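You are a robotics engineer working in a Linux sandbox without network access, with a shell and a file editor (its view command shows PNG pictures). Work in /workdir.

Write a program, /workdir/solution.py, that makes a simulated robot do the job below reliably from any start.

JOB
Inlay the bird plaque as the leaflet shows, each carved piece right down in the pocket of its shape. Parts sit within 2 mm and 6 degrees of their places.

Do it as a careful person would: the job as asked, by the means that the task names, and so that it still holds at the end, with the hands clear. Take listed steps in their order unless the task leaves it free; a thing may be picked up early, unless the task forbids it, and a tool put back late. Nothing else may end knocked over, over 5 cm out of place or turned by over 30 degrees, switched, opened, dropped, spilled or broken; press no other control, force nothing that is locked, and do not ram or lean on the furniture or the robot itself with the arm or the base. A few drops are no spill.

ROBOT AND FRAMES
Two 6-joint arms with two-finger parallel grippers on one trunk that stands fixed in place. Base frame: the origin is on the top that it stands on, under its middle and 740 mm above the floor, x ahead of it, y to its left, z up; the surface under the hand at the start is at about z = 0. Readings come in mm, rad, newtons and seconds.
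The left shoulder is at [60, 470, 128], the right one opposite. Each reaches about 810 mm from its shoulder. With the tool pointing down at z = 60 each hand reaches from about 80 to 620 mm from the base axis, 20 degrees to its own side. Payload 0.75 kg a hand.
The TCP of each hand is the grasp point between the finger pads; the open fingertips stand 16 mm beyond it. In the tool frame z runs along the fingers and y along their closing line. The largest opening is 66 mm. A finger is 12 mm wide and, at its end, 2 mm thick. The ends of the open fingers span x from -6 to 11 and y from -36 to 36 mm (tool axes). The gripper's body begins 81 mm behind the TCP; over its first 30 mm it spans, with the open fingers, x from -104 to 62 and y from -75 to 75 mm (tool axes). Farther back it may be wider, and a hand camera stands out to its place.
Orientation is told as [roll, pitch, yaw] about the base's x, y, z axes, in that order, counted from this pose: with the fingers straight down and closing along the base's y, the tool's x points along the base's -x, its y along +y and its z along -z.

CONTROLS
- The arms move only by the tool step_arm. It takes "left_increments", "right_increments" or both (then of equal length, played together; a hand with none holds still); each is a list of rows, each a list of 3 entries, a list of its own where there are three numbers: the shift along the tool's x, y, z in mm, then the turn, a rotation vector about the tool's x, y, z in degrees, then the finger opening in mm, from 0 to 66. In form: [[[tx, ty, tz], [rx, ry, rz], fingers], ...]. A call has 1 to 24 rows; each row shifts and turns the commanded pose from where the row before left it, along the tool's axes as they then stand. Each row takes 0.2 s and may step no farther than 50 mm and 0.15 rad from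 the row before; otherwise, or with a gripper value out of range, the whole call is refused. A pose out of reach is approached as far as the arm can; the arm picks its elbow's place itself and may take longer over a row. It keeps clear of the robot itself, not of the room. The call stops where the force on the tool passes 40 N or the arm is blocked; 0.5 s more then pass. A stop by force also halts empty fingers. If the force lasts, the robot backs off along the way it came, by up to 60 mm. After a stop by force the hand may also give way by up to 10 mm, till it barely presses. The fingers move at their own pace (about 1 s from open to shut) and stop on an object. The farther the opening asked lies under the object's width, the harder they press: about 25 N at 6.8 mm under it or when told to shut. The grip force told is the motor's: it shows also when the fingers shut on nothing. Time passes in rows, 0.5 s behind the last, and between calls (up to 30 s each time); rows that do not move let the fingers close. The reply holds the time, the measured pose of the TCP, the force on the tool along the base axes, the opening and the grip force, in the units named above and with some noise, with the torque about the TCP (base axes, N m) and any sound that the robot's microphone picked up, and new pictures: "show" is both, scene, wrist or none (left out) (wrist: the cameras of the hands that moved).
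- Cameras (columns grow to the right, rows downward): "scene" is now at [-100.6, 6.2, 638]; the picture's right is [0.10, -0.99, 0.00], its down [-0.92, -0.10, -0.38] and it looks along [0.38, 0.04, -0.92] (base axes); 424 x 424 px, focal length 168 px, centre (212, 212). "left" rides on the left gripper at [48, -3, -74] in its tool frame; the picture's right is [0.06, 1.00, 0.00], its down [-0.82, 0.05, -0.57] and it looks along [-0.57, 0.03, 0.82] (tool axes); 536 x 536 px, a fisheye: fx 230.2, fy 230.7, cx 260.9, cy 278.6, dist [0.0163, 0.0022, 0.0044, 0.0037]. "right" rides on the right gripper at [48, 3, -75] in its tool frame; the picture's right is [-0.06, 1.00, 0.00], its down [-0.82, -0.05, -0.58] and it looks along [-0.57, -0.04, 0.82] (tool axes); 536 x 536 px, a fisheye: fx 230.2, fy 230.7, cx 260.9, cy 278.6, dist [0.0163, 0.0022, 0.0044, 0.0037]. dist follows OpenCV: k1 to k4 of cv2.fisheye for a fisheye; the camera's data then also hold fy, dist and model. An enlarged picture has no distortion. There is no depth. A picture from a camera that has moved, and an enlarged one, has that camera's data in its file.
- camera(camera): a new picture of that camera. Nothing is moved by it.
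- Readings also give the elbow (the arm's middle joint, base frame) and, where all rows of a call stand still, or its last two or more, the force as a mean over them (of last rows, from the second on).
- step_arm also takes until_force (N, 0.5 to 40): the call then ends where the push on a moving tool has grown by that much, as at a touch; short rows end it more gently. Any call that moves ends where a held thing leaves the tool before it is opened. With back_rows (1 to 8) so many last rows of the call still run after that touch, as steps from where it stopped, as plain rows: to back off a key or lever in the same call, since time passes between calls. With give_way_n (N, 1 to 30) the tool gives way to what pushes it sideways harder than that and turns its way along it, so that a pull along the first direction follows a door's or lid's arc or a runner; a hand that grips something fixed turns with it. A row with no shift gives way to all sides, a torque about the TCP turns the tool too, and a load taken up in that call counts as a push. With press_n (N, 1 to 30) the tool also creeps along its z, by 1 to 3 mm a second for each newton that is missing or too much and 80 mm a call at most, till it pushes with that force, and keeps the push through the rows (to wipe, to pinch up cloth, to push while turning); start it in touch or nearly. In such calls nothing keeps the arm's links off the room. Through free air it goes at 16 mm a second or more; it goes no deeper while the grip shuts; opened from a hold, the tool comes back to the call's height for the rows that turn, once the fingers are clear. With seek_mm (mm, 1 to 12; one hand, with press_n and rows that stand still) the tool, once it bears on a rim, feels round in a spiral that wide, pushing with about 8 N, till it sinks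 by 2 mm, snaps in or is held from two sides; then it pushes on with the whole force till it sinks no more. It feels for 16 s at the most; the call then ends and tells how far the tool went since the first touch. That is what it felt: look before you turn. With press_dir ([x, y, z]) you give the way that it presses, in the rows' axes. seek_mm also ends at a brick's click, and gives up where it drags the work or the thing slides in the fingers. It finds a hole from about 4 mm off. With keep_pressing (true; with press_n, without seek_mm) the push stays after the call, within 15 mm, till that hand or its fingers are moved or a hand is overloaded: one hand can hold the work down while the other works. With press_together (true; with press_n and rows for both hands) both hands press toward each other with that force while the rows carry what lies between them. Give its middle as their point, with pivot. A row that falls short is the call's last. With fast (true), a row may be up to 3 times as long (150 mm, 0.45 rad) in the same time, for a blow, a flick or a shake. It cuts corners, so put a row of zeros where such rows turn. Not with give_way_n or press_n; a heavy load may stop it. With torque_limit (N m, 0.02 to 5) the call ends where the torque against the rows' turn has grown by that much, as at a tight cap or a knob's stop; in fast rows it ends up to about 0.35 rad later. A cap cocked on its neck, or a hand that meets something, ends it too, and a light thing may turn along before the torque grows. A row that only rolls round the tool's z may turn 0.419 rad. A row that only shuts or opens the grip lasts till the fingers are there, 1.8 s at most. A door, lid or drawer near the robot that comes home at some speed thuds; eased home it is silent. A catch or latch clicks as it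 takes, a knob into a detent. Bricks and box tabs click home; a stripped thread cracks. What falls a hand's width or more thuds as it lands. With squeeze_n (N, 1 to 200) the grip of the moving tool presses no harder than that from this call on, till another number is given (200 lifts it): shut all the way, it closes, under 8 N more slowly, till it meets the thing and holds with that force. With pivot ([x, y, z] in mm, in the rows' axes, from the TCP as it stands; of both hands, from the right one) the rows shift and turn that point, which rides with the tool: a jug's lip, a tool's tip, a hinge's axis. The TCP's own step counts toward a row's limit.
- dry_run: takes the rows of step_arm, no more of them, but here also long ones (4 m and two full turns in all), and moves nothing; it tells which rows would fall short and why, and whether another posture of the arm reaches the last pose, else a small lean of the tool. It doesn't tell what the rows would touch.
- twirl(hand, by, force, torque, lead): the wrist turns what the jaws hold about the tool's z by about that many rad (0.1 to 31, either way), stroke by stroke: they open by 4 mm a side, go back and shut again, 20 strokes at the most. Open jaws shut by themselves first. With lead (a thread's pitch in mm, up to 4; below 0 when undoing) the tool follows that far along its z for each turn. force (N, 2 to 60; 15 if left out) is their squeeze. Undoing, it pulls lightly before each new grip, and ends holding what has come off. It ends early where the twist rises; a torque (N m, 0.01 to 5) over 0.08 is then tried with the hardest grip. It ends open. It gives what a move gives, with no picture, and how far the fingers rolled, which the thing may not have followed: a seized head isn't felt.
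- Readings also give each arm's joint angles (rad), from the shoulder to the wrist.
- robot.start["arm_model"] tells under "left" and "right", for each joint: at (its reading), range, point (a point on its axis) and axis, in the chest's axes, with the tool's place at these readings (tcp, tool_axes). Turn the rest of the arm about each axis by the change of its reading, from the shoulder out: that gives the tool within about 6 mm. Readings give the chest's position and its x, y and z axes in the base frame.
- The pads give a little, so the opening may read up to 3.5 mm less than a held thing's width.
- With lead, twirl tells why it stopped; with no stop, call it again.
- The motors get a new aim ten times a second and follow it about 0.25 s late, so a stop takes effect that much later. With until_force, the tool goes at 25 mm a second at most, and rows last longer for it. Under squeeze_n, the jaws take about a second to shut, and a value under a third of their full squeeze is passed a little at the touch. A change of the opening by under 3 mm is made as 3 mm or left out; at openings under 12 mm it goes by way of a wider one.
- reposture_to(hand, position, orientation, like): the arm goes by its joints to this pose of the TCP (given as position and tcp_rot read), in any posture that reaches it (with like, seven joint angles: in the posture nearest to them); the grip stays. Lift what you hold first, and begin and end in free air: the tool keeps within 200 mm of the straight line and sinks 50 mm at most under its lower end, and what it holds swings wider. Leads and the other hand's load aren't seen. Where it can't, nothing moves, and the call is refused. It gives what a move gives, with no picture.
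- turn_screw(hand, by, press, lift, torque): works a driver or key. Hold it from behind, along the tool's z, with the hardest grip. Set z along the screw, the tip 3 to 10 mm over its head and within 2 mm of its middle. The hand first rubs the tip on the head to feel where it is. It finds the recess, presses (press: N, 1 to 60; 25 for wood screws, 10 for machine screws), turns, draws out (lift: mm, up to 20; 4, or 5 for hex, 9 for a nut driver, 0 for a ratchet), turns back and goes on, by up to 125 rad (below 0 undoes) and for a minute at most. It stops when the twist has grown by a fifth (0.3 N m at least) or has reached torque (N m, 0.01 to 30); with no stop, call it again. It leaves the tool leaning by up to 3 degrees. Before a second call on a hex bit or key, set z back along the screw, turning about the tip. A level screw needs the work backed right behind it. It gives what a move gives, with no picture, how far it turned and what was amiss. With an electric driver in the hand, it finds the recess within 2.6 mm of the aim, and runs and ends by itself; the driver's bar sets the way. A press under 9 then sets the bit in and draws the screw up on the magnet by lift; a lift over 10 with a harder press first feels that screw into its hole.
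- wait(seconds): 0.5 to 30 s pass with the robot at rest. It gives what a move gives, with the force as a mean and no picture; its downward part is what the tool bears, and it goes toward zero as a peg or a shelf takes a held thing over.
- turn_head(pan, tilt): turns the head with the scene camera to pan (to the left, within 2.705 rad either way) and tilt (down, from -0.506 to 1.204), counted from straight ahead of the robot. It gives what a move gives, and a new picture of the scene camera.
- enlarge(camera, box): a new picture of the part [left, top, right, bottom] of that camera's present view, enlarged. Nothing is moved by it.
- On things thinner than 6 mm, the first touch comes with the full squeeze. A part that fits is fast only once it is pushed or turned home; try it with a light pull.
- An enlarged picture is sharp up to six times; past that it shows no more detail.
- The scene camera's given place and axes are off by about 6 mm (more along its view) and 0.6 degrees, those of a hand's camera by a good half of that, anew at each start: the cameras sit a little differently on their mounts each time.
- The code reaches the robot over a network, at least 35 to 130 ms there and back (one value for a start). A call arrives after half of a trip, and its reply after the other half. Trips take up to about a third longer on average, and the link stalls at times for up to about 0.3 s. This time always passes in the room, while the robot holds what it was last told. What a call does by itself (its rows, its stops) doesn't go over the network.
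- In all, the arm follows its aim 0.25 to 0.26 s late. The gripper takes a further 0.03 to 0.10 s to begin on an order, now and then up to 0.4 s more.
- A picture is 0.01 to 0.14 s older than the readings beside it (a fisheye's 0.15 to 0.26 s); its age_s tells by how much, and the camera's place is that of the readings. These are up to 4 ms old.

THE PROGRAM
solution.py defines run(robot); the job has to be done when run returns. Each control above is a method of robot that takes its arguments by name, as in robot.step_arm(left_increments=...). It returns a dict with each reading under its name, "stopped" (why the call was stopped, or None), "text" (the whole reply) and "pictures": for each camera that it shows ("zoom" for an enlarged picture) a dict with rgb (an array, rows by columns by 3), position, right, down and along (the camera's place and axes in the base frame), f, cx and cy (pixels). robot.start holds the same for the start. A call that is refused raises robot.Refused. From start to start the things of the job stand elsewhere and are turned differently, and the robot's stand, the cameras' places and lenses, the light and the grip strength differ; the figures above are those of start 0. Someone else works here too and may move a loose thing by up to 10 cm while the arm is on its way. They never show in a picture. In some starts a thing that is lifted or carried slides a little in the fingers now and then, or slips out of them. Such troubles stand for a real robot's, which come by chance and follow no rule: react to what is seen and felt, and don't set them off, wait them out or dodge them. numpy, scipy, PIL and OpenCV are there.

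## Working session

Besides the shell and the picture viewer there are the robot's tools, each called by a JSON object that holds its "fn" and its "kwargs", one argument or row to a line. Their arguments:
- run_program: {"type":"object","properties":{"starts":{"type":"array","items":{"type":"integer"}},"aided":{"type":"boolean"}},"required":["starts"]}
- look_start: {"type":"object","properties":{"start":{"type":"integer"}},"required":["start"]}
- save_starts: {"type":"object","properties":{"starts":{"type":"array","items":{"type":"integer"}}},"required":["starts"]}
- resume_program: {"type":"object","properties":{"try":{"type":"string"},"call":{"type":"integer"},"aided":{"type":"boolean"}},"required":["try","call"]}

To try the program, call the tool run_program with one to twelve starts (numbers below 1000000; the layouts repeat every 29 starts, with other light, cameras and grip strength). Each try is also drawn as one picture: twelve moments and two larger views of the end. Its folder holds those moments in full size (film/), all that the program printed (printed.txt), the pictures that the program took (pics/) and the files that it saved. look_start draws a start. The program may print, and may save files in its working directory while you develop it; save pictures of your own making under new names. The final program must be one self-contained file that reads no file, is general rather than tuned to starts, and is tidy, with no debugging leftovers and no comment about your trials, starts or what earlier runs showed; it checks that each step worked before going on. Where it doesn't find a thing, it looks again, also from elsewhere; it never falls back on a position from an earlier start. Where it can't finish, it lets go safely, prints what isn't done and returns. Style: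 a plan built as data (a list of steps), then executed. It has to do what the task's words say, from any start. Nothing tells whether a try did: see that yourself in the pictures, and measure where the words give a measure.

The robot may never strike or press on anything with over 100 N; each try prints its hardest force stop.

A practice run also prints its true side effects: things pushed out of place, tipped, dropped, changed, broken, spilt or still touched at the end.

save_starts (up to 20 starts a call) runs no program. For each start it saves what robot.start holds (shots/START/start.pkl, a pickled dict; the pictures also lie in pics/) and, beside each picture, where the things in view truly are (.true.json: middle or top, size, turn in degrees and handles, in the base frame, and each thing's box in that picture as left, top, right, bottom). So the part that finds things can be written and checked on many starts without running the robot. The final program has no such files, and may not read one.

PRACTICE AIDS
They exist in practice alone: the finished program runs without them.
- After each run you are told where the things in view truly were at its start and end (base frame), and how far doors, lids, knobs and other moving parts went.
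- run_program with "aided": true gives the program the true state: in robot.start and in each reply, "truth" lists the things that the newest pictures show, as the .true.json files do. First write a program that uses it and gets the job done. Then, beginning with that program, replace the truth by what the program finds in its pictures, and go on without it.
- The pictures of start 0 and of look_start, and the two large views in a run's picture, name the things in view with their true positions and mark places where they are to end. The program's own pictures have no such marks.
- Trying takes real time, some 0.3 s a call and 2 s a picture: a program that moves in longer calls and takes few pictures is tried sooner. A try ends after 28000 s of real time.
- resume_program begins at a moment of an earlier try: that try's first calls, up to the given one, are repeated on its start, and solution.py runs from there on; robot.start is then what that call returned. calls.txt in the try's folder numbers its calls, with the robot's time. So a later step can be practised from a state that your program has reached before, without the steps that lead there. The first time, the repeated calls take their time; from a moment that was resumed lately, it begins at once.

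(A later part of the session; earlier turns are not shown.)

```bash
cd /workdir && cat src/d_arms.py src/e_table.py
```

```text
# ----------------------------------------------------------------------------- the arms

SIDES = {"left": 1, "right": -1}
TOOL_DOWN = pose(turn=(0, np.pi, 0))
SHOULDER = np.array([60.0, 470.0, 128.0])
UPPER_ARM, FOREARM, WRIST = 305.94, 300.0, 200.0
REACH = 598.0
WIDEST = 66.0
# How far each joint's aim has to lead, at the least, before friction lets the joint follow.
SLACK = np.array([0.0035, 0.010, 0.008, 0.002, 0.0025, 0.005])
USUAL_OFFSETS = np.array([0.015, 0.01, 0.01, 0.04, 0.04, 0.04, 10, 10])


def shoulder_of(side):
    return SHOULDER * (1, SIDES[side], 1)


def joints_of(side, tool):
    """Heading, lean of the upper arm, bend of the elbow, and the wrist's roll, pitch and twist."""
    wrist = tool[:3, 3] - WRIST * tool[:3, 2] - shoulder_of(side)
    span = min(norm(wrist), UPPER_ARM + FOREARM)
    heading = np.arctan2(wrist[1], wrist[0])
    rise = np.arctan2(norm(wrist[:2]), wrist[2])
    upper = rise - np.arccos(np.clip((UPPER_ARM ** 2 + span ** 2 - FOREARM ** 2) / (2 * UPPER_ARM * span), -1, 1))
    fore = rise + np.arccos(np.clip((FOREARM ** 2 + span ** 2 - UPPER_ARM ** 2) / (2 * FOREARM * span), -1, 1))
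    hand = (pose(turn=(0, -fore, 0)) @ pose(turn=(0, 0, -heading)) @ tool)[:3, :3]
    return np.array([heading, upper, fore - upper, np.arctan2(hand[1, 2], hand[0, 2]),
                     np.arccos(np.clip(hand[2, 2], -1, 1)), np.arctan2(hand[2, 1], -hand[2, 0])])


def tool_of(side, joints):
    heading, upper, bend, roll, pitch, twist = joints
    return (pose(shoulder_of(side), (0, 0, heading)) @ pose(turn=(0, upper, 0))
            @ pose((0, 0, UPPER_ARM), (0, bend, 0)) @ pose((0, 0, FOREARM), (0, 0, roll))
            @ pose(turn=(0, pitch, 0)) @ pose((0, 0, WRIST), (0, 0, twist)))


def within_reach(side, tool):
    """The pose, drawn level toward the shoulder as far as the arm would otherwise fall short."""
    wrist = tool[:3, 3] - WRIST * tool[:3, 2] - shoulder_of(side)
    excess = norm(wrist[:2]) - np.sqrt(max(REACH ** 2 - wrist[2] ** 2, 0))
    return pose(-max(excess, 0) * unit(wrist * (1, 1, 0))) @ tool


def corrected(side, reading, offsets):
    """Where the tool is at this reading, given the offsets of six joints and of the shoulder's x and y."""
    return pose((*offsets[6:], 0)) @ tool_of(side, joints_of(side, reading) + offsets[:6])


def reading_for(side, tool, offsets):
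    """The reading at which the tool is at this pose, or as near to it as the arm reaches."""
    joints = joints_of(side, within_reach(side, pose((*-offsets[6:], 0)) @ tool))
    return within_reach(side, tool_of(side, joints - offsets[:6]))


def glide(start, end, stride):
    """Poses along a straight line, the start left out, that are small enough steps for a row."""
    turn = turn_of(inv(start) @ end)
    count = max(1, int(np.ceil(max(norm(end[:3, 3] - start[:3, 3]) / stride, norm(turn) / 0.12))))
    return [between(start, end, step / count) for step in range(1, count + 1)]


def swing(side, start, end, stride):
    """Poses from start to end that follow the joints, but at an even slope and without bulging forward."""
    first, last = joints_of(side, start), joints_of(side, end)
    poses = [start]
    for share in np.linspace(0, 1, 13)[1:]:
        tool = tool_of(side, first + share * (last - first))
        tool[0, 3] = min(tool[0, 3], max(start[0, 3], end[0, 3], 350))
        tool[2, 3] = start[2, 3] + share * (end[2, 3] - start[2, 3])
        poses.append(tool)
    lengths = np.cumsum([0] + [max(norm(a[:3, 3] - b[:3, 3]) / stride, norm(turn_of(inv(a) @ b)) / 0.12)
                               for a, b in zip(poses, poses[1:])])
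    count = max(1, int(np.ceil(lengths[-1])))
    path = []
    for place in np.interp(np.arange(1, count + 1) / count * lengths[-1], lengths, np.arange(13)):
        index = min(int(place), 11)
        path.append(between(poses[index], poses[index + 1], place - index))
    return path


class Hand:
    """One arm: what it was last told, what it reads, and its camera.

    tool and aim are the reading and the command, both corrected by the arm's offsets.
    """

    def __init__(self, robot, side):
        self.robot, self.side = robot, side
        self.offsets, self.lead = np.zeros(8), np.zeros(6)
        self.note(robot.start)
        self.command, self.opening = self.reading, WIDEST
        self.lens = View(robot.start["pictures"][side])
        self.camera = self.told_camera = inv(self.reading) @ self.lens.pose
        self.held = None
        self.parked = False
        self.knocks = 0

    @property
    def tool(self):
        return corrected(self.side, self.reading, self.offsets)

    @property
    def aim(self):
        return corrected(self.side, self.command, self.offsets)

    def note(self, reply):
        self.reply = reply #dbg
        self.reading = pose(reply[self.side + "_position"])
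        self.reading[:3, :3] = (Rotation.from_euler("xyz", reply[self.side + "_tcp_rot"]).as_matrix()
                                @ TOOL_DOWN[:3, :3])
        self.width = reply[self.side + "_gripper_width"]

    def play(self, aims, opening=None):
        """Leads the tool through these poses, one to a row. Tells whether nothing stopped it."""
        if opening is not None:
            self.opening = float(np.clip(opening, 0, WIDEST))
        self.parked = False
        lead = joints_of(self.side, self.command) - joints_of(self.side, self.reading) - self.lead
        commands = [reading_for(self.side, aim, self.offsets) for aim in aims]
        for first in range(0, len(commands), 24):
            path = [self.command] + commands[first:first + 24]
            steps = [inv(start) @ end for start, end in zip(path, path[1:])]
            rows = [[step[:3, 3].tolist(), (turn_of(step) / DEG).tolist(), self.opening] for step in steps]
            reply = self.robot.step_arm(**{self.side + "_increments": rows})
            self.note(reply)
            self.command = path[-1]
            if reply["stopped"] or "out of reach" in reply["text"]:
                print("STOP", self.side, reply["stopped"], np.round((self.aim - self.tool)[:3, 3])) #dbg
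                self.knocks += "force" in (reply["stopped"] or "")
                self.command, self.lead = self.reading, np.zeros(6)
                return False
            if norm(self.command[:3, 3] - self.reading[:3, 3]) > 35:
                print("STOP lag", self.side, np.round((self.aim - self.tool)[:3, 3])) #dbg
                return False
        self.lead = np.clip(joints_of(self.side, self.command) - joints_of(self.side, self.reading) - lead,
                            -SLACK, SLACK)
        return True

    def travel(self, goal, height, opening=None):
        """Rises to the height, swings over the goal and comes down to it."""
        up, over = (raised(tool, max(0, height - tool[2, 3])) for tool in (self.aim, goal))
        path = glide(self.aim, up, 20) + swing(self.side, up, over, 35) + glide(over, goal, 20)
        return self.play(path + [goal], opening)

    def shift(self, height, opening=None):
        """Moves straight up by this much, or down."""
        goal = raised(self.aim, height)
        return self.play(glide(self.aim, goal, 10) + [goal], opening)

    def park(self):
        """Goes up and aside, out of the scene camera's view and the other hand's way. Tells whether it did."""
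        sign = SIDES[self.side]
        goal = flat_pose(340, 330 * sign, 270, -0.4 * sign) @ TOOL_DOWN
        self.shift(max(0, 70 - self.tool[2, 3]))
        self.parked = any(self.travel(goal, height, WIDEST) for height in (130, 200, 100))
        return self.parked

    def nudge(self, goal, opening=None):
        """One correction of the reading toward the goal, with each joint's slack taken up."""
        need = joints_of(self.side, goal) - joints_of(self.side, self.tool)
        slack = (np.sign(need) * SLACK - self.lead) * np.clip(np.abs(need) / 0.001 - 0.5, 0, 1)
        aim = tool_of(self.side, joints_of(self.side, self.aim) + 0.85 * need + slack)
        return self.play(glide(self.aim, aim, 8) + [aim], opening) and self.aim[2, 3] > self.tool[2, 3] - 14

    def settle(self, goal, tolerance, tries=5, opening=None):
        """Brings the reading to the goal. Tells whether nothing stopped the arm."""
        for _ in range(tries):
            if not self.nudge(goal, opening):
                return False
            if apart(self.tool, goal) < tolerance:
                break
        return True

    def look(self, point=None, half=None):
        """A picture from this hand: the whole of it, or a square round a point in the base frame.

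        The view's pose is the camera's as the fingertips have shown it to sit on the hand.
        """
        if point is None:
            picture = self.robot.camera(camera=self.side)["pictures"][self.side]
        else:
            box = self.lens.box(carry(inv(self.tool @ self.camera), point), half)
            picture = self.robot.enlarge(camera=self.side, box=box)["pictures"]["zoom"]
        view = View(picture)
        view.pose = self.tool @ self.camera
        return view

    def covers(self, points):
        """Which points (camera frame) lie behind the fingers."""
        return Fingers(self.width).hides(carry(self.camera, points), self.camera[:3, 3])

    def calibrate_arm(self, sightings, frame):
        """Finds the offsets by which sightings, as (reading, pose in the tool's frame), show a thing at this pose."""
        def errors(offsets):
            offs = [inv(corrected(self.side, reading, offsets)) @ frame @ inv(seen) for reading, seen in sightings]
            return np.concatenate([np.append(off[:3, 3], turn_of(off) / (0.4 * DEG)) for off in offs]
                                  + [offsets / USUAL_OFFSETS])

        self.offsets = least_squares(errors, self.offsets, x_scale=USUAL_OFFSETS, loss="soft_l1").x
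        print("offsets", self.side, (self.offsets[:6] / DEG).round(1), self.offsets[6:].round(1), errors(self.offsets)[:-8].round(1).tolist()) #dbg

    def calibrate_camera(self):
        """Finds how the camera sits on the hand from where it sees the fingertips. Tells whether it did."""
        fingers = Fingers(self.width)
        view = self.look(carry(self.tool, (3, 0, 10)), 50)
        edges = fingers.edges(None).moved(inv(self.told_camera))
        outward = 4 * view.normals(edges) * np.sign(edges.rise[:, 1:2])
        shifts = np.array(list(itertools.product(range(-9, 10), range(-9, 10), np.arange(-15, 16, 2.5))))
        pixels = np.round(view.project(edges.points + shifts[:, None])[None] + [[outward], [-outward]]).astype(int)
        pixels = np.clip(pixels, 0, view.size - 1)
        beside, within = np.log(view.smooth[..., 0] + 10)[pixels[..., 1], pixels[..., 0]]
        best = shifts[np.clip(beside - within, 0, 0.4).mean(1).argmax()]
        fit = fit_edges(view, fingers, pose(best) @ inv(self.told_camera), (2, 1, 0.6), (3, 0.004))
        print("calibrate", self.side, round(fit.support, 2), np.round((inv(fit.pose) - self.told_camera)[:3, 3], 1)) #dbg
        if fit.support > 0.6:
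            self.camera = inv(fit.pose)
        return fit.support > 0.6

# ----------------------------------------------------------------------------- what lies on the table

SURVEY_TILES = ((280, 290), (310, 20), (290, -260))
SURE = 0.25
UPRIGHT = (5, 5, 5, 0.01, 0.01, 0.2)
LEANING = (5, 5, 5, 0.06, 0.06, 0.2)


@dataclass(eq=False)
class Loose:
    """A piece that lies about: the way it rests, its pose in the base frame, and how sure the sighting was."""
    model: Piece
    frame: np.ndarray
    merit: float = 1.0

    @property
    def kind(self):
        return self.model.kind


def yaws_of(model, step):
    return [0.0] if model.round else np.arange(0, 360, step) * DEG


def levelled(frame, model):
    """The level pose that leaves the model's middle where it is."""
    return flat_pose(*carry(frame, model.middle), yaw_of(frame)) @ pose(-model.middle)


def slid(frame, eye, model, z):
    """The pose moved along the line of sight until the model's foot is at this height."""
    top = sight_at(carry(frame, [(0, 0, model.height)]), eye, z + model.height)[0]
    return flat_pose(*top[:2], z, yaw_of(frame))


def footprint(frame, model):
    return carry(frame, at_height(model.outline, 0))[:, :2]


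class Table:
    """The plaque, the trays and the loose pieces as they were last seen."""

    def __init__(self, robot):
        self.robot = robot
        self.lens = View(robot.start["pictures"]["scene"])
        self.plaque = Plaque()
        self.frame = None
        self.trays, self.loose, self.mistaken = [], [], []

    def look(self, point, half):
        box = self.lens.box(carry(inv(self.lens.pose), point), half)
        return View(self.robot.enlarge(camera="scene", box=box)["pictures"]["zoom"])

    def survey(self, recheck):
        """Looks the table over with the scene camera; to recheck is to look at the inlaid pieces too."""
        views = [self.look((*tile, 20), 245) for tile in SURVEY_TILES]
        self.trays = [self.find_tray(views[index], SURVEY_TILES[index]) for index in (0, 2)]
        self.frame, self.loose = None, []
        self.find_plaque(views[1], SURVEY_TILES[1], UPRIGHT)
        if recheck and self.frame is not None:
            self.check_inlaid()
        self.find_pieces(list(zip(views, SURVEY_TILES)), UPRIGHT)

    def missing(self):
        """How many pieces of each kind the empty pockets need beyond those known to lie about."""
        needed = Counter(kind_of(pocket) for pocket in POCKETS if pocket not in self.plaque.filled)
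        return needed - Counter(piece.kind for piece in self.loose)

    def is_free(self, point):
        return all(depth_inside(footprint(frame, model), point[None, :2])[0] < -3 for frame, model in self.pieces())

    def admit(self, sightings):
        """Takes the surest sightings that do not overlap, as many as there are pieces missing."""
        for piece in sorted(sightings, key=lambda piece: -piece.merit):
            misses = sum(other.kind == piece.kind and apart(other.frame, piece.frame, 0) < 20 for other in self.mistaken)
            if self.missing()[piece.kind] and self.is_free(piece.frame[:3, 3]) and misses < 1 + 2 * (piece.merit > SURE):
                self.loose.append(piece)
        print("survey", None if self.frame is None else (self.frame[:2, 3].round(), round(yaw_of(self.frame) / DEG)), [t[:2, 3].round() for t in self.trays], [(p.kind, RESTS[p.kind].index(p.model), p.frame[:3, 3].round().tolist(), round(float(p.merit), 2)) for p in self.loose], self.missing()) #dbg

    def find_plaque(self, view, tile, trust, hidden=None):
        centre = np.array([*tile, PLAQUE_HEIGHT])
        overhead = Overhead(view, centre, 300, 3, hidden)
        matches = overhead.match(self.plaque, centre, 180, np.arange(0, 360, 3) * DEG)
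        fit = best_fit(view, self.plaque, distinct(matches, 4), (6, 3, 1.5), trust, hidden)
        note("survey", view, self.plaque, fit, hidden) #dbg
        if fit.support > 0.55:
            self.frame = slid(view.pose @ fit.pose, view.pose[:3, 3], self.plaque, 0)

    def check_inlaid(self):
        """Marks as doubtful the pockets whose pieces no longer show where they were left."""
        view = self.look(carry(self.frame, Plaque.middle), 150)
        fit = best_fit(view, self.plaque, [self.frame], (6, 3, 1.5, 1), UPRIGHT)
        note("inlaid", view, self.plaque, fit) #dbg
        for pocket, frame in self.plaque.inlaid.items():
            shown = judge(view, PIECES[kind_of(pocket)], fit.pose @ frame, self.plaque.cover(pocket, fit.pose))
            print("  inlaid", pocket, round(shown.support, 2), shown.count) #dbg
            if shown.support < 0.6:
                self.plaque.doubtful.add(pocket)

    @staticmethod
    def find_tray(view, tile):
        centre = np.array([*tile, Tray.height])
        return Overhead(view, centre, 300, 3).match(Tray(), centre, 150, np.arange(-30, 31, 2) * DEG)[0][1]

    def find_pieces(self, tiles, trust, hidden=None):
        """Finds the missing pieces in these (view, tile) pairs: first those that plainly stand upright."""
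        planes = [(view, Overhead(view, (*tile, 23), 240, 1.25, hidden)) for view, tile in tiles]
        standing = list(self.sightings(planes, trust, hidden, upright=True))
        self.admit([piece for piece in standing if piece.merit > SURE])
        self.admit(standing + list(self.sightings(planes, trust, hidden, upright=False)))

    def sightings(self, planes, trust, hidden, upright):
        """Whatever has the colour and the shape of a missing piece, upright or toppled.

        A piece that leans on something has neither shape, so its colour alone counts for a little.
        """
        for kind, (view, overhead) in itertools.product(self.missing(), planes):
            models = [model for model in RESTS[kind] if model.upright == upright]
            for likeness, spot in overhead.spots(TINTS[kind], min(PIECES[kind].radius, 25), 12):
                if not upright and not self.is_free(spot):
                    continue
                if not upright and likeness > 0.45:
                    frame = pose(spot - (0, 0, PIECES[kind].height))
                    yield Loose(PIECES[kind], self.grounded(frame, view.pose[:3, 3], PIECES[kind]), 0.1 * likeness)
                for model in models:
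                    matches = overhead.match(model, spot, 0.4 * model.radius + 3, yaws_of(model, 10))
                    if matches[0][0] < 0.4:
                        continue
                    fit = best_fit(view, model, distinct(matches, 2), (3, 1.5), trust, hidden)
                    if fit.support > 0.7:
                        frame = self.grounded(view.pose @ fit.pose, view.pose[:3, 3], model)
                        print('   cand', kind, frame[:3, 3].round(), '%.2f %.2f %.2f' % (fit.support, matches[0][0], likeness), RESTS[kind].index(model)) #dbg
                        yield Loose(model, frame, fit.support ** 2 * matches[0][0] * likeness ** 0.5)

    def grounded(self, frame, eye, model):
        """A piece's pose, slid along the line of sight onto whatever it stands on."""
        grounds = [(tray, Tray, TRAY_FLOOR) for tray in self.trays]
        if self.frame is not None:
            grounds.insert(0, (self.frame, Plaque, PLAQUE_HEIGHT))
        for ground, shape, z in grounds:
            resting = slid(frame, eye, model, z)
            if depth_inside(footprint(ground, shape), resting[None, :2, 3])[0] > 0:
                return resting
        return slid(frame, eye, model, 0)

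    def ground(self, point):
        """The height of the plaque, tray or table under a point."""
        grounds = [(self.frame, Plaque, PLAQUE_HEIGHT)] + [(tray, Tray, TRAY_FLOOR) for tray in self.trays]
        return next((z for frame, shape, z in grounds
                     if frame is not None and depth_inside(footprint(frame, shape), point[None, :2])[0] > 0), 0.0)

    def on_plaque(self, frame, margin=0):
        return depth_inside(footprint(self.frame, Plaque), frame[None, :2, 3])[0] > -margin

    def is_hollow(self, frame):
        """Whether a piece at this pose would be deeper in the plaque than a pocket is."""
        return self.on_plaque(frame, -8) and frame[2, 3] < PLAQUE_HEIGHT - POCKET_DEPTH - 3.5

    def pieces(self, but=None, doubtful=True):
        """The pose and the model of every piece, loose or in a pocket."""
        sunk = {} if self.frame is None else self.plaque.filled if doubtful else self.plaque.inlaid
        return ([(self.frame @ frame, PIECES[kind_of(pocket)]) for pocket, frame in sunk.items()]
                + [(piece.frame, piece.model) for piece in self.loose if piece is not but])

    def room(self, points, but=None):
        """How far each point (base frame) is from whatever reaches up to its height."""
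        room = np.full(len(points), 200.0)
        for frame, model in [(self.frame, self.plaque)] + self.pieces(but, doubtful=False):
            low = points[:, 2] < frame[2, 3] + model.height - 0.3
            if low.any():
                room[low] = np.minimum(room[low], -depth_inside(footprint(frame, model), points[low]))
        for tray in self.trays:
            to_rim = np.abs(depth_inside(footprint(tray, Tray), points) - 2.5) - 3
            room = np.where(points[:, 2] < Tray.height + 1, np.minimum(room, to_rim), room)
        return room
```

```bash
cd /workdir && cat src/f_planning.py src/g_skills.py
```

```text
# ----------------------------------------------------------------------------- choosing hands and grips

TIP_HEIGHT = 7.0
TRAVEL_HEIGHT = 100.0
PICK_GAP, RELEASE_GAP = 16.0, 9.0
ROLL = 52 * DEG
HAND_CORNERS = np.array(list(itertools.product((-104, 62), (-75, 75), (-81, -111))) + [(68, 0, -62)], float)
# Balls that enclose the hand (x, y, z and radius), and the radii of the robot's post and of an arm's base.
HAND_BALLS = np.array([(0, 39, 10, 38), (0, -39, 10, 38), (0, 75, -85, 22), (0, -75, -85, 22), (-88, 0, -100, 28),
                       (0, 0, -130, 66), (0, 0, -WRIST, 48)], float)
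POST, ARM_BASE = 28.0, 86.0


@dataclass(eq=False)
class Grip:
    """A way to hold a piece: the tool's pose in the piece's frame, and the width between the pads."""
    tool: np.ndarray
    width: float
    cost: float
    failures: int = 0


def pinches(outline):
    """Where two pads meet an outline squarely, as (firmness, heading, middle, width)."""
    rim = along_sides(outline, 0.25, 0)[0]
    found = []
    for heading in np.arange(0, 180, 2) * DEG:
        axes = pose(turn=(0, 0, heading))[:2, :2]
        along, across = (rim @ axes).T
        for offset in range(-10, 11, 2):
            under = np.abs(along - offset) < 5.5
            if not under.any():
                continue
            high, low = across[under].max(), across[under].min()
            first, second = along[under & (across > high - 0.35)], along[under & (across < low + 0.35)]
            overlap = min(first.max(), second.max()) - max(first.min(), second.min())
            firmness = overlap - 0.3 * abs(offset)
            if firmness > 2 and high - low < WIDEST - 14:
                found.append((firmness, heading, axes @ (offset, (high + low) / 2), high - low))
    kept = []
    for pinch in sorted(found, key=lambda pinch: -pinch[0]):
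        if all(abs(np.sin(pinch[1] - other[1])) > 0.3 for other in kept):
            kept.append(pinch)
    return kept


@functools.cache
def grips_of(model):
    """Each pinch, both ways round, with the hand upright or leaning about its closing line.

    A piece on its side is best taken by its faces, and an upturned one where it is narrow.
    """
    grips = []
    pad = pose((0, 0, 4) - Fingers.TIP)
    for firmness, heading, middle, width in pinches(model.outline)[:1 if model.round else 3]:
        cost = 6 * abs(np.sin(heading)) if model.on_side else -0.15 * firmness if model.upright else 0.1 * width
        for turn, lean in itertools.product((0, np.pi), np.arange(-30, 31, 10) * DEG):
            z = max(TIP_HEIGHT + 5 * abs(np.sin(lean)), model.middle[2] - 8) + 4 * np.cos(lean)
            tool = flat_pose(*middle, z, heading + turn) @ TOOL_DOWN @ pose(turn=(0, lean, 0)) @ pad
            grips.append(Grip(tool, width, cost + (lean / (20 * DEG)) ** 2))
    return grips


def turns_of(model):
    """The turns that leave a piece as it was."""
    return [flat_pose(0, 0, 0, step * 15 * DEG) for step in range(24 if model.round else 1)]


def strain(side, tool, spare=1.0, headroom=28.0):
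    """How awkward it is for an arm to come down to this pose; infinite where it must not.

    spare is the share of the usual margin that is kept for later corrections,
    and headroom how far the gripper's body has to stay above the fingertips.
    """
    corners = carry(tool, HAND_CORNERS)
    leaflet = (500 + 0.35 * corners[:, 2] - corners[:, 0]).min()
    balls = carry(tool, HAND_BALLS[:, :3])[:, :2] * (1, SIDES[side])
    to_robot = np.minimum(norm(np.maximum(balls, 0), axis=1) - POST, norm(balls - SHOULDER[:2], axis=1) - ARM_BASE)
    to_robot = (to_robot - HAND_BALLS[:, 3]).min()
    if (min(leaflet, to_robot + 3) < 8 * spare or np.abs(corners[:, 1]).max() > 535 - 15 * spare
            or corners[:, 2].min() < carry(tool, Fingers.TIP)[2] + headroom + 7 * spare):
        return np.inf
    cost = np.exp(-leaflet / 15) + 4 * np.exp(-to_robot / 10)
    for stop, share in ((tool, spare), (raised(tool, max(25, TRAVEL_HEIGHT - tool[2, 3])), 0.3 * spare)):
        span = norm(stop[:3, 3] - WRIST * stop[:3, 2] - shoulder_of(side))
        _, upper, _, roll, pitch, twist = joints_of(side, stop)
        if (span > REACH - 12 * share or upper < 0.05 * share - 0.25 or abs(roll) > 1.2
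                or not 0.3 < pitch < 2.17 - 0.1 * share or abs(twist) > 3.0 - 0.2 * share):
            return np.inf
        cost += np.exp((span - 586) / 20) + 0.04 * twist ** 2 + 0.3 * roll ** 2
    return cost


def crowding(table, tool, width, gap, but=None):
    """A cost for fingers that would come near other things."""
    spots = [(x, side * (width / 2 + out), 15) for x in (-3.5, 3.4, 10.3) for side in (1, -1)
             for out in (2, gap / 2 + 1, gap / 2 + 6)]
    return 0.25 * max(0.0, 5 - table.room(carry(tool, spots), but).min()) ** 2


def best_stop(table, side, model, frame, grip, gap, but=None, spare=1.0):
    """The least cost of holding a piece at this pose with this grip, and the piece's pose for it."""
    options = [(np.inf, frame)]
    for turn in turns_of(model):
        tool = frame @ turn @ grip.tool
        cost = strain(side, tool, spare)
        if cost < np.inf:
            options.append((cost + crowding(table, tool, grip.width, gap, but), frame @ turn))
    return min(options, key=lambda option: option[0])


def choose_grip(table, piece, goal, detour):
    """The hand and grip that take a loose piece and, unless the detour is cheaper, bring it to the goal.

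    Gives the cost, the side, the grip and the piece's pose to take it at.
    """
    options = [(np.inf, None, None, None)]
    for side, grip in itertools.product(SIDES, grips_of(piece.model)):
        cost, frame = best_stop(table, side, piece.model, piece.frame, grip, PICK_GAP, piece)
        if cost < np.inf:
            onward = detour
            if piece.model.upright:
                onward = min(detour, best_stop(table, side, piece.model, goal, grip, RELEASE_GAP, piece)[0])
            options.append((grip.cost + 2 * grip.failures + cost + onward, side, grip, frame))
    return min(options, key=lambda option: option[0])


def choose_relay(table, side, held, goal):
    """Free places on the table where this hand can stand the held piece for a better grip, the best first."""
    model, grip = held.model, held.grip
    spots = np.array(list(itertools.product(range(80, 221, 20), range(-160, 161, 20), [1.0])))
    room = table.room(spots) - model.radius
    stretch = np.max([norm(spots[:, :2] - shoulder_of(other)[:2], axis=1) for other in SIDES], 0)
    spots = spots[np.argsort(np.exp(-room / 12) * 12 + np.exp((stretch - 560) / 20) + np.exp((110 - spots[:, 0]) / 20))]
    onward = [(other, next_grip, next_grip.cost + best_stop(table, other, model, goal, next_grip, RELEASE_GAP)[0])
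              for other, next_grip in itertools.product(SIDES, grips_of(model))]
    onward = sorted((option for option in onward if option[2] < np.inf), key=lambda option: option[2])[:8]
    options = []
    for count, spot in enumerate(spots):
        for yaw in yaws_of(model, 15):
            cost, frame = best_stop(table, side, model, flat_pose(*spot[:2], 0, yaw), grip, RELEASE_GAP)
            if cost < np.inf:
                later = [rest + best_stop(table, other, model, frame, next_grip, PICK_GAP)[0]
                         for other, next_grip, rest in onward]
                options.append((cost + min(later + [30]), frame))
        if any(cost < 3 + count for cost, _ in options):
            break
    return [frame for _, frame in sorted(options, key=lambda option: option[0])]


def choose_tumble(table, side, held):
    """Where to tip the held, toppled piece: from its side onto its base, or from upside down onto a side.

    Gives the piece's pose as it touches down on its edge, or None. It is to fall toward its pose's +z.
    """
    model, grip = held.model, held.grip
    closing = np.arctan2(-grip.tool[0, 1], grip.tool[1, 1])
    rolls = [pose(turn=(ROLL, 0, 0)) @ pose(turn=(0, 0, -yaw))
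             for yaw in ([0] if model.on_side else [closing, closing + np.pi])]
    tips = [(x, sign * (grip.width / 2 + 2), Fingers.TIP[2]) for x in (-1.6, 8.5) for sign in (1, -1)]
    lowest = np.vstack([model.hull, carry(grip.tool, tips)])
    flanks = [(x, y, z) for x in range(-104, 63, 15) for y in (75, 0, -75) for z in (-81, -110)]
    spots = np.array(list(itertools.product(range(90, 421, 30), range(-120, 361, 30)))) * (1, SIDES[side])
    spots = at_height(spots, [table.ground(spot) for spot in spots])
    spots = spots[spots[:, 2] < PLAQUE_HEIGHT]
    cramp = 12 * np.exp((model.radius + 15 - table.room(spots + (0, 0, 1))) / 12)
    cramp += np.exp((110 - spots[:, 0]) / 20) + np.exp((280 - norm(spots - shoulder_of(side), axis=1)) / 15)
    cramp += [strain(side, pose(spot + (0, 0, 25)) @ TOOL_DOWN, 3.0) for spot in spots]
    least, best = 60, None
    for index, roll, yaw in itertools.product(np.argsort(cramp), rolls, np.arange(0, 360, 15) * DEG):
        if cramp[index] + 1 > least:
            break
        frame = flat_pose(*spots[index], yaw) @ roll
        frame = raised(frame, spots[index, 2] - carry(frame, lowest)[:, 2].min())
        tool = frame @ grip.tool
        cost = cramp[index] + strain(side, tool, headroom=-30) + np.exp(-carry(tool, (0, 0, -WRIST))[0] / 40)
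        if cost < least:
            body = carry(tool, flanks) - (0, 0, 8)
            cost += 20 * np.exp(-table.room(np.vstack([body, body - 30 * tool[:3, 2] * (1, 1, 0)])).min() / 8)
            if cost < least and body[:, 2].min() > 0:
                least, best = cost, frame
    print("  tumble cost", round(least, 1)) #dbg
    return best


# ----------------------------------------------------------------------------- what a hand does
# Even when corrected, a hand's readings are a little off, by an amount that changes only slowly with
# its posture. So a thing is taken to be where the hand's camera sees it from the pose that is read,
# and the hand is steered by its readings to that place.

SCALES = (0.88, 0.94, 1.0, 1.06, 1.12)
HOVER = 42.0
# Where a hand looks at the plaque from to learn its offsets: back, toward its own side, yaw and lean.
VANTAGES = ((30, 150, -40, 0), (10, 50, -130, 0), (90, 0, 10, 0), (10, 0, -60, -25))
# Where to aim beside the pocket's apparent place, try by try, along and across the fingers' pads.
FEELERS = ((0, 0), (0, 0), (0.8, 0), (-0.8, 0), (0, 0.7), (0, -0.7), (1.5, 0), (-1.5, 0))


class Trouble(Exception):
    """A step did not work out."""


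def require(condition, problem):
    if not condition:
        raise Trouble(problem)


@dataclass
class Held:
    """A piece between the fingers: its pose in the tool's frame, and where and how it was taken."""
    model: Piece
    frame: np.ndarray
    origin: np.ndarray
    planned: Grip

    @property
    def kind(self):
        return self.model.kind

    @property
    def grip(self):
        return Grip(inv(self.frame), self.planned.width, 0.0)


def holds(hand):
    return hand.held is not None and hand.width > hand.held.planned.width - 5


def keep_turn(model, frame, like):
    """A round piece's pose turned about its axis to agree with another one."""
    return frame @ pose(turn=(0, 0, yaw_of(inv(frame) @ like))) if model.round else frame


def search_piece(hand, expected, guess):
    """The piece that lies within some centimetres of the guess, at any yaw and on any face; or None.

    Where the picture leaves it open, its top is taken to face the way that was expected.
    """
    view = hand.look(carry(guess, expected.middle), expected.radius + 38)
    reaches, trust = (3, 1.5, 0.8, 0.5), (5, 0.06)

    def merit(option):
        model, fit = option
        agrees = (view.pose @ fit.pose @ model.rest)[:3, 2] @ (guess @ expected.rest)[:3, 2] > 0.7
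        return fit.support + 0.06 * agrees + 0.02 * (model is expected)

    options = []
    for on_side in (False, True):
        for model in (model for model in RESTS[expected.kind] if model.on_side == on_side):
            top = guess[:3, 3] + (0, 0, model.height)
            overhead = Overhead(view, top, model.radius + 50, 0.8, hand.covers)
            options += [(model, fit_edges(view, model, inv(view.pose) @ start, reaches, trust, hand.covers))
                        for start in distinct(overhead.match(model, top, 34, yaws_of(model, 7.5), SCALES), 3)]
        if any(fit.support > CONVINCING for _, fit in options):
            break
    else:
        options = [(model, improve(view, model, fit, (7, *reaches), (5, 0.12), hand.covers))
                   for model, fit in sorted(options, key=merit)[-4:] + options[:2]]
    model, fit = max(options, key=merit)
    note("search " + model.kind, view, model, fit, hand.covers, hand) #dbg
    print("  rests", RESTS[model.kind].index(expected), "->", RESTS[model.kind].index(model), [round(max([float(f.support) for m, f in options if m is r] + [0]), 2) for r in RESTS[model.kind]]) #dbg
    return Loose(model, keep_turn(model, view.pose @ fit.pose, guess)) if fit.support > 0.68 else None


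def refit_piece(hand, model, guess, hidden, tilt=0.06):
    """Looks closely at a piece that is within some millimetres and degrees of the guess.

    Gives its pose and the share of its edges that the picture bears out.
    """
    view = hand.look(carry(guess, model.middle), model.radius + 9)
    trust = (3, 3, 3, tilt, tilt, 0.15)
    fit = fit_edges(view, model, inv(view.pose) @ guess, (2.5, 1.2, 0.7, 0.5), trust, hidden)
    fit = improve(view, model, fit, (4, 2.5, 1.2, 0.7, 0.5), trust, hidden)
    note("refit " + model.kind, view, model, fit, hidden, hand) #dbg
    return keep_turn(model, view.pose @ fit.pose, guess), fit.support


def check_held(hand):
    """Measures anew how the piece sits between the fingers."""
    held = hand.held
    require(holds(hand), f"the {held.kind} is not between the fingers")
    frame, support = refit_piece(hand, held.model, hand.tool @ held.frame, hand.covers, 0.15)
    require(support > 0.5, f"the {held.kind} does not show between the fingers")
    print("  held", held.kind, round(support, 2), "moved", show(inv(held.frame) @ inv(hand.tool) @ frame), "width", hand.width, round(held.planned.width, 1)) #dbg
    held.frame = inv(hand.tool) @ frame


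def sight_plaque(hand, plaque, guess, rough=False):
    """Where the plaque appears to this hand. A rough guess may be off by centimetres."""
    view, trust = hand.look(), (10, 0.08)

    def hidden(points):
        covered = hand.covers(points)
        if hand.held:
            into = inv(hand.held.frame) @ hand.camera
            covered |= hand.held.model.hides(carry(into, points), into[:3, 3], 1.5)
        return covered

    fit = fit_edges(view, plaque, inv(view.pose) @ guess, (3, 1.5, 1), trust, hidden)
    if rough or fit.support < 0.7:
        top = carry(guess, plaque.middle)
        yaws = yaw_of(guess) + np.arange(-12, 13, 1.5) * DEG
        matches = Overhead(view, top, 200, 2, hidden).match(plaque, top, 45, yaws, SCALES)
        starts = [view.pose @ fit.pose] + [frame for _, frame in matches[:7]]
        fit = best_fit(view, plaque, starts, (6, 3, 1.5, 1), trust, hidden, CONVINCING)
        fit = improve(view, plaque, fit, (5, 3, 1.5, 1), trust, hidden)
    note("plaque", view, plaque, fit, hidden, hand) #dbg
    require(fit.support > 0.6 and fit.count > 50, "the plaque is not where it was")
    return view.pose @ fit.pose


def calibrate(hand, table):
    """Learns how the camera sits on the hand, then the arm's offsets from several looks at the plaque."""
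    require(any(hand.shift(height) and hand.calibrate_camera() for height in (0, -60, -60)),
            "the fingertips do not show")
    sign, sightings = SIDES[hand.side], []
    for back, aside, yaw, lean in VANTAGES:
        tool = (flat_pose(*(table.frame[:2, 3] + (-back, sign * aside)), 110, sign * yaw * DEG)
                @ TOOL_DOWN @ pose(turn=(0, lean * DEG, 0)))
        require(hand.travel(tool, 110, WIDEST), "the hand was stopped")
        seen = sight_plaque(hand, table.plaque, table.frame, rough=True)
        sightings.append((hand.reading, inv(hand.tool) @ seen))
        hand.calibrate_arm(sightings, table.frame)


def pick(hand, table, piece, grip, frame):
    """Takes a loose piece with this grip; frame is the piece's pose that the grip refers to.

    Where the piece proves to lie otherwise than thought, it notes that and takes nothing.
    """
    model = piece.model
    grip.failures += 1
    require(hand.travel(raised(frame @ grip.tool, HOVER), TRAVEL_HEIGHT, WIDEST), "the hand was stopped on its way")
    found = search_piece(hand, model, frame)
    if found is None or table.is_hollow(found.frame):
        table.mistaken.append(piece)
        raise Trouble(f"the {piece.kind} is not where it was")
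    seen = found.frame
    print("  seen", piece.kind, show(inv(frame) @ seen)) #dbg
    if found.model is not model or abs(wrap(yaw_of(seen) - yaw_of(frame))) > 15 * DEG:
        piece.model, piece.frame = found.model, flat_pose(*seen[:2, 3], frame[2, 3], yaw_of(seen))
        grip.failures -= 1
        return
    stopped = f"the hand was stopped at the {piece.kind}"
    require(hand.settle(raised(levelled(seen, model) @ grip.tool, 19), 2.0, opening=grip.width + PICK_GAP), stopped)
    seen, support = refit_piece(hand, model, seen, hand.covers)
    require(support > 0.55, f"the {piece.kind} is not where it was")
    goal = levelled(seen, model) @ grip.tool
    print("  over grip", show(inv(raised(goal, 19)) @ hand.tool)) #dbg
    require(hand.settle(raised(goal, 12), 2.0, 3) and hand.settle(goal, 1.2) and apart(hand.tool, goal) < 5, stopped)
    print("  at grip", show(inv(goal) @ hand.tool)) #dbg
    hand.play([hand.aim] * 2, 0)
    table.loose = [other for other in table.loose if other is not piece]
    off = inv(hand.tool) @ seen @ grip.tool
    between_pads = pose(off[:3, 3] * (1, 0, 1), turn_of(off) * (0, 1, 0)) @ inv(grip.tool)
    hand.held = Held(model, between_pads, levelled(seen, model), grip)
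    require(hand.shift(24), f"the {piece.kind} could not be lifted")
    check_held(hand)
    grip.failures -= 1


def let_go(hand):
    """Opens the fingers a little, draws them up clear of the piece and opens them wide."""
    hand.play([hand.aim] * 2, hand.width + RELEASE_GAP)
    hand.held = None
    clear = raised(hand.tool, 20)
    hand.nudge(raised(hand.tool, 8))
    hand.settle(clear, 3.0, 3)
    hand.play([hand.aim], WIDEST)


def set_down(hand, table, frame):
    """Stands the held piece at this pose. The arm is soft enough to be aimed a little too low."""
    model = hand.held.model
    goal = frame @ inv(hand.held.frame)
    stopped = f"the hand was stopped with the {model.kind}"
    require(hand.travel(raised(goal, 35), TRAVEL_HEIGHT) and hand.settle(raised(goal, 11), 2.0, 4), stopped)
    for height in (8, 5, 2, -1, -4):
        require(hand.nudge(raised(goal, max(height, hand.tool[2, 3] - goal[2, 3] - 3))), stopped)
    print("  set down", show(inv(goal) @ hand.tool)) #dbg
    let_go(hand)
    table.loose.append(Loose(model, frame))


def tumble(hand, table, frame):
    """Touches the held piece down on its edge, at this leaning pose, and lays it over.

    The lower finger is drawn out from under it while the upper one wipes it on its way.
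    """
    model = hand.held.model
    goal, away = frame @ inv(hand.held.frame), unit(frame[:3, 2] * (1, 1, 0))
    stopped = f"the hand was stopped with the {model.kind}"
    require(hand.travel(raised(goal, 35), TRAVEL_HEIGHT) and hand.settle(raised(goal, 8), 2.0, 4), stopped)
    require(hand.nudge(raised(goal, 4)) and hand.settle(goal, 1.5, 2), stopped)
    print("  touch", show(inv(goal) @ hand.tool), (hand.tool - goal)[:3, 3].round(1)) #dbg
    hand.play([hand.aim] * 2, hand.width + 7)
    hand.held = None
    for distance in (8, 16, 26, 40):
        hand.nudge(pose(distance * (away + (0, 0, 0.2))) @ goal)
    hand.shift(40)
    fallen = pose(turn=(np.pi / 2 - ROLL) * np.cross((0, 0, 1), away)) @ frame @ model.rest
    lying = max(RESTS[model.kind], key=lambda other: other.rest[2, :3] @ fallen[2, :3])
    spot = carry(frame, model.middle) + 8 * away
    table.loose.append(Loose(lying, flat_pose(*spot[:2], table.ground(spot), yaw_of(fallen @ inv(lying.rest)))))


def insert(hand, table, frame):
    """Lowers the held piece into the pocket at this pose. Gives where the plaque then appears."""
    held = hand.held
    place = inv(table.frame) @ frame
    stopped = f"the hand was stopped with the {held.kind}"
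    goal = frame @ inv(held.frame)
    require(hand.travel(raised(goal, max(HOVER, TRAVEL_HEIGHT - 10 - goal[2, 3])), TRAVEL_HEIGHT), stopped)
    check_held(hand)
    seen = sight_plaque(hand, table.plaque, table.frame)
    print("  plaque seen", show(inv(table.frame @ place) @ seen @ place)) #dbg
    require(hand.settle(seen @ place @ raised(inv(held.frame), 26), 2.0, 2), stopped)
    seen = sight_plaque(hand, table.plaque, seen)
    for feeler in FEELERS:
        require(hand.settle(seen @ place @ raised(inv(held.frame), 12), 1.5, 3), stopped)
        check_held(hand)
        aside = pose((held.frame[:3, :3].T @ (*feeler, 0)) * (1, 1, 0))
        seen, height = lower(hand, table.plaque, seen, place @ aside)
        if height < POCKET_DEPTH - 2.5:
            return seen
        require(height < POCKET_DEPTH + 4, f"something is in the {held.kind}'s way")
    held.planned.failures += 1
    raise Trouble(f"the {held.kind} does not go into its pocket")


def lower(hand, plaque, seen, place):
    """One try at the pocket, in short steps, each made only when the piece is in line.

    Gives where the plaque appears, and how high the piece has remained over the pocket's floor.
    """
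    model = hand.held.model
    foot = at_height(model.outline, 0)
    lowest, idle = np.inf, 0
    for step in range(24):
        require(holds(hand), f"the {model.kind} is not between the fingers")
        if step % 3 == 0:
            seen = sight_plaque(hand, plaque, seen)
        off = inv(seen @ place) @ hand.tool @ hand.held.frame
        height = off[2, 3]
        astray = norm((carry(off, foot) - foot)[:, :2], axis=1).max()
        print("  lower", step, show(off), "astray %.2f" % astray, idle) #dbg
        if height < lowest - 0.4:
            lowest, idle = height, 0
        if height < 0.7 or idle > 3:
            break
        if height < POCKET_DEPTH - 3:
            aim = flat_pose(*off[:2, 3], max(height - 2, -0.7), yaw_of(off))
        elif astray < 0.6 + 0.03 * step or height < POCKET_DEPTH - 1.5:
            aim = pose((0, 0, height - 2))
        else:
            aim = pose((0, 0, max(POCKET_DEPTH + 1, height - 3)))
        idle += height - aim[2, 3] > 1.3
        require(hand.nudge(seen @ place @ aim @ inv(hand.held.frame)), f"the hand was stopped with the {model.kind}")
    return seen, height


def check_seated(hand, plaque, pocket, seen):
    """Looks at the piece in a doubtful pocket, and lifts the doubt if it is right down."""
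    model, place = PIECES[kind_of(pocket)], plaque.place_of(pocket)
    seen = sight_plaque(hand, plaque, seen)
    camera = hand.tool @ hand.camera
    cover = plaque.cover(pocket, inv(camera) @ seen)
    found, support = refit_piece(hand, model, seen @ place, lambda points: cover(points) | hand.covers(points))
    frame = inv(seen) @ found
    off = inv(place) @ frame
    print("RESULT", pocket, show(off), round(support, 2), "t", hand.reply["clock"]) #dbg
    resting = slid(frame, carry(inv(seen), camera[:3, 3]), model, place[2, 3])
    if support > 0.68 and abs(off[2, 3]) < 2.3 and tilt_of(off) < 4 * DEG and apart(resting, place, model.radius) < 2.2:
        plaque.filled[pocket] = resting
        plaque.doubtful.discard(pocket)
```

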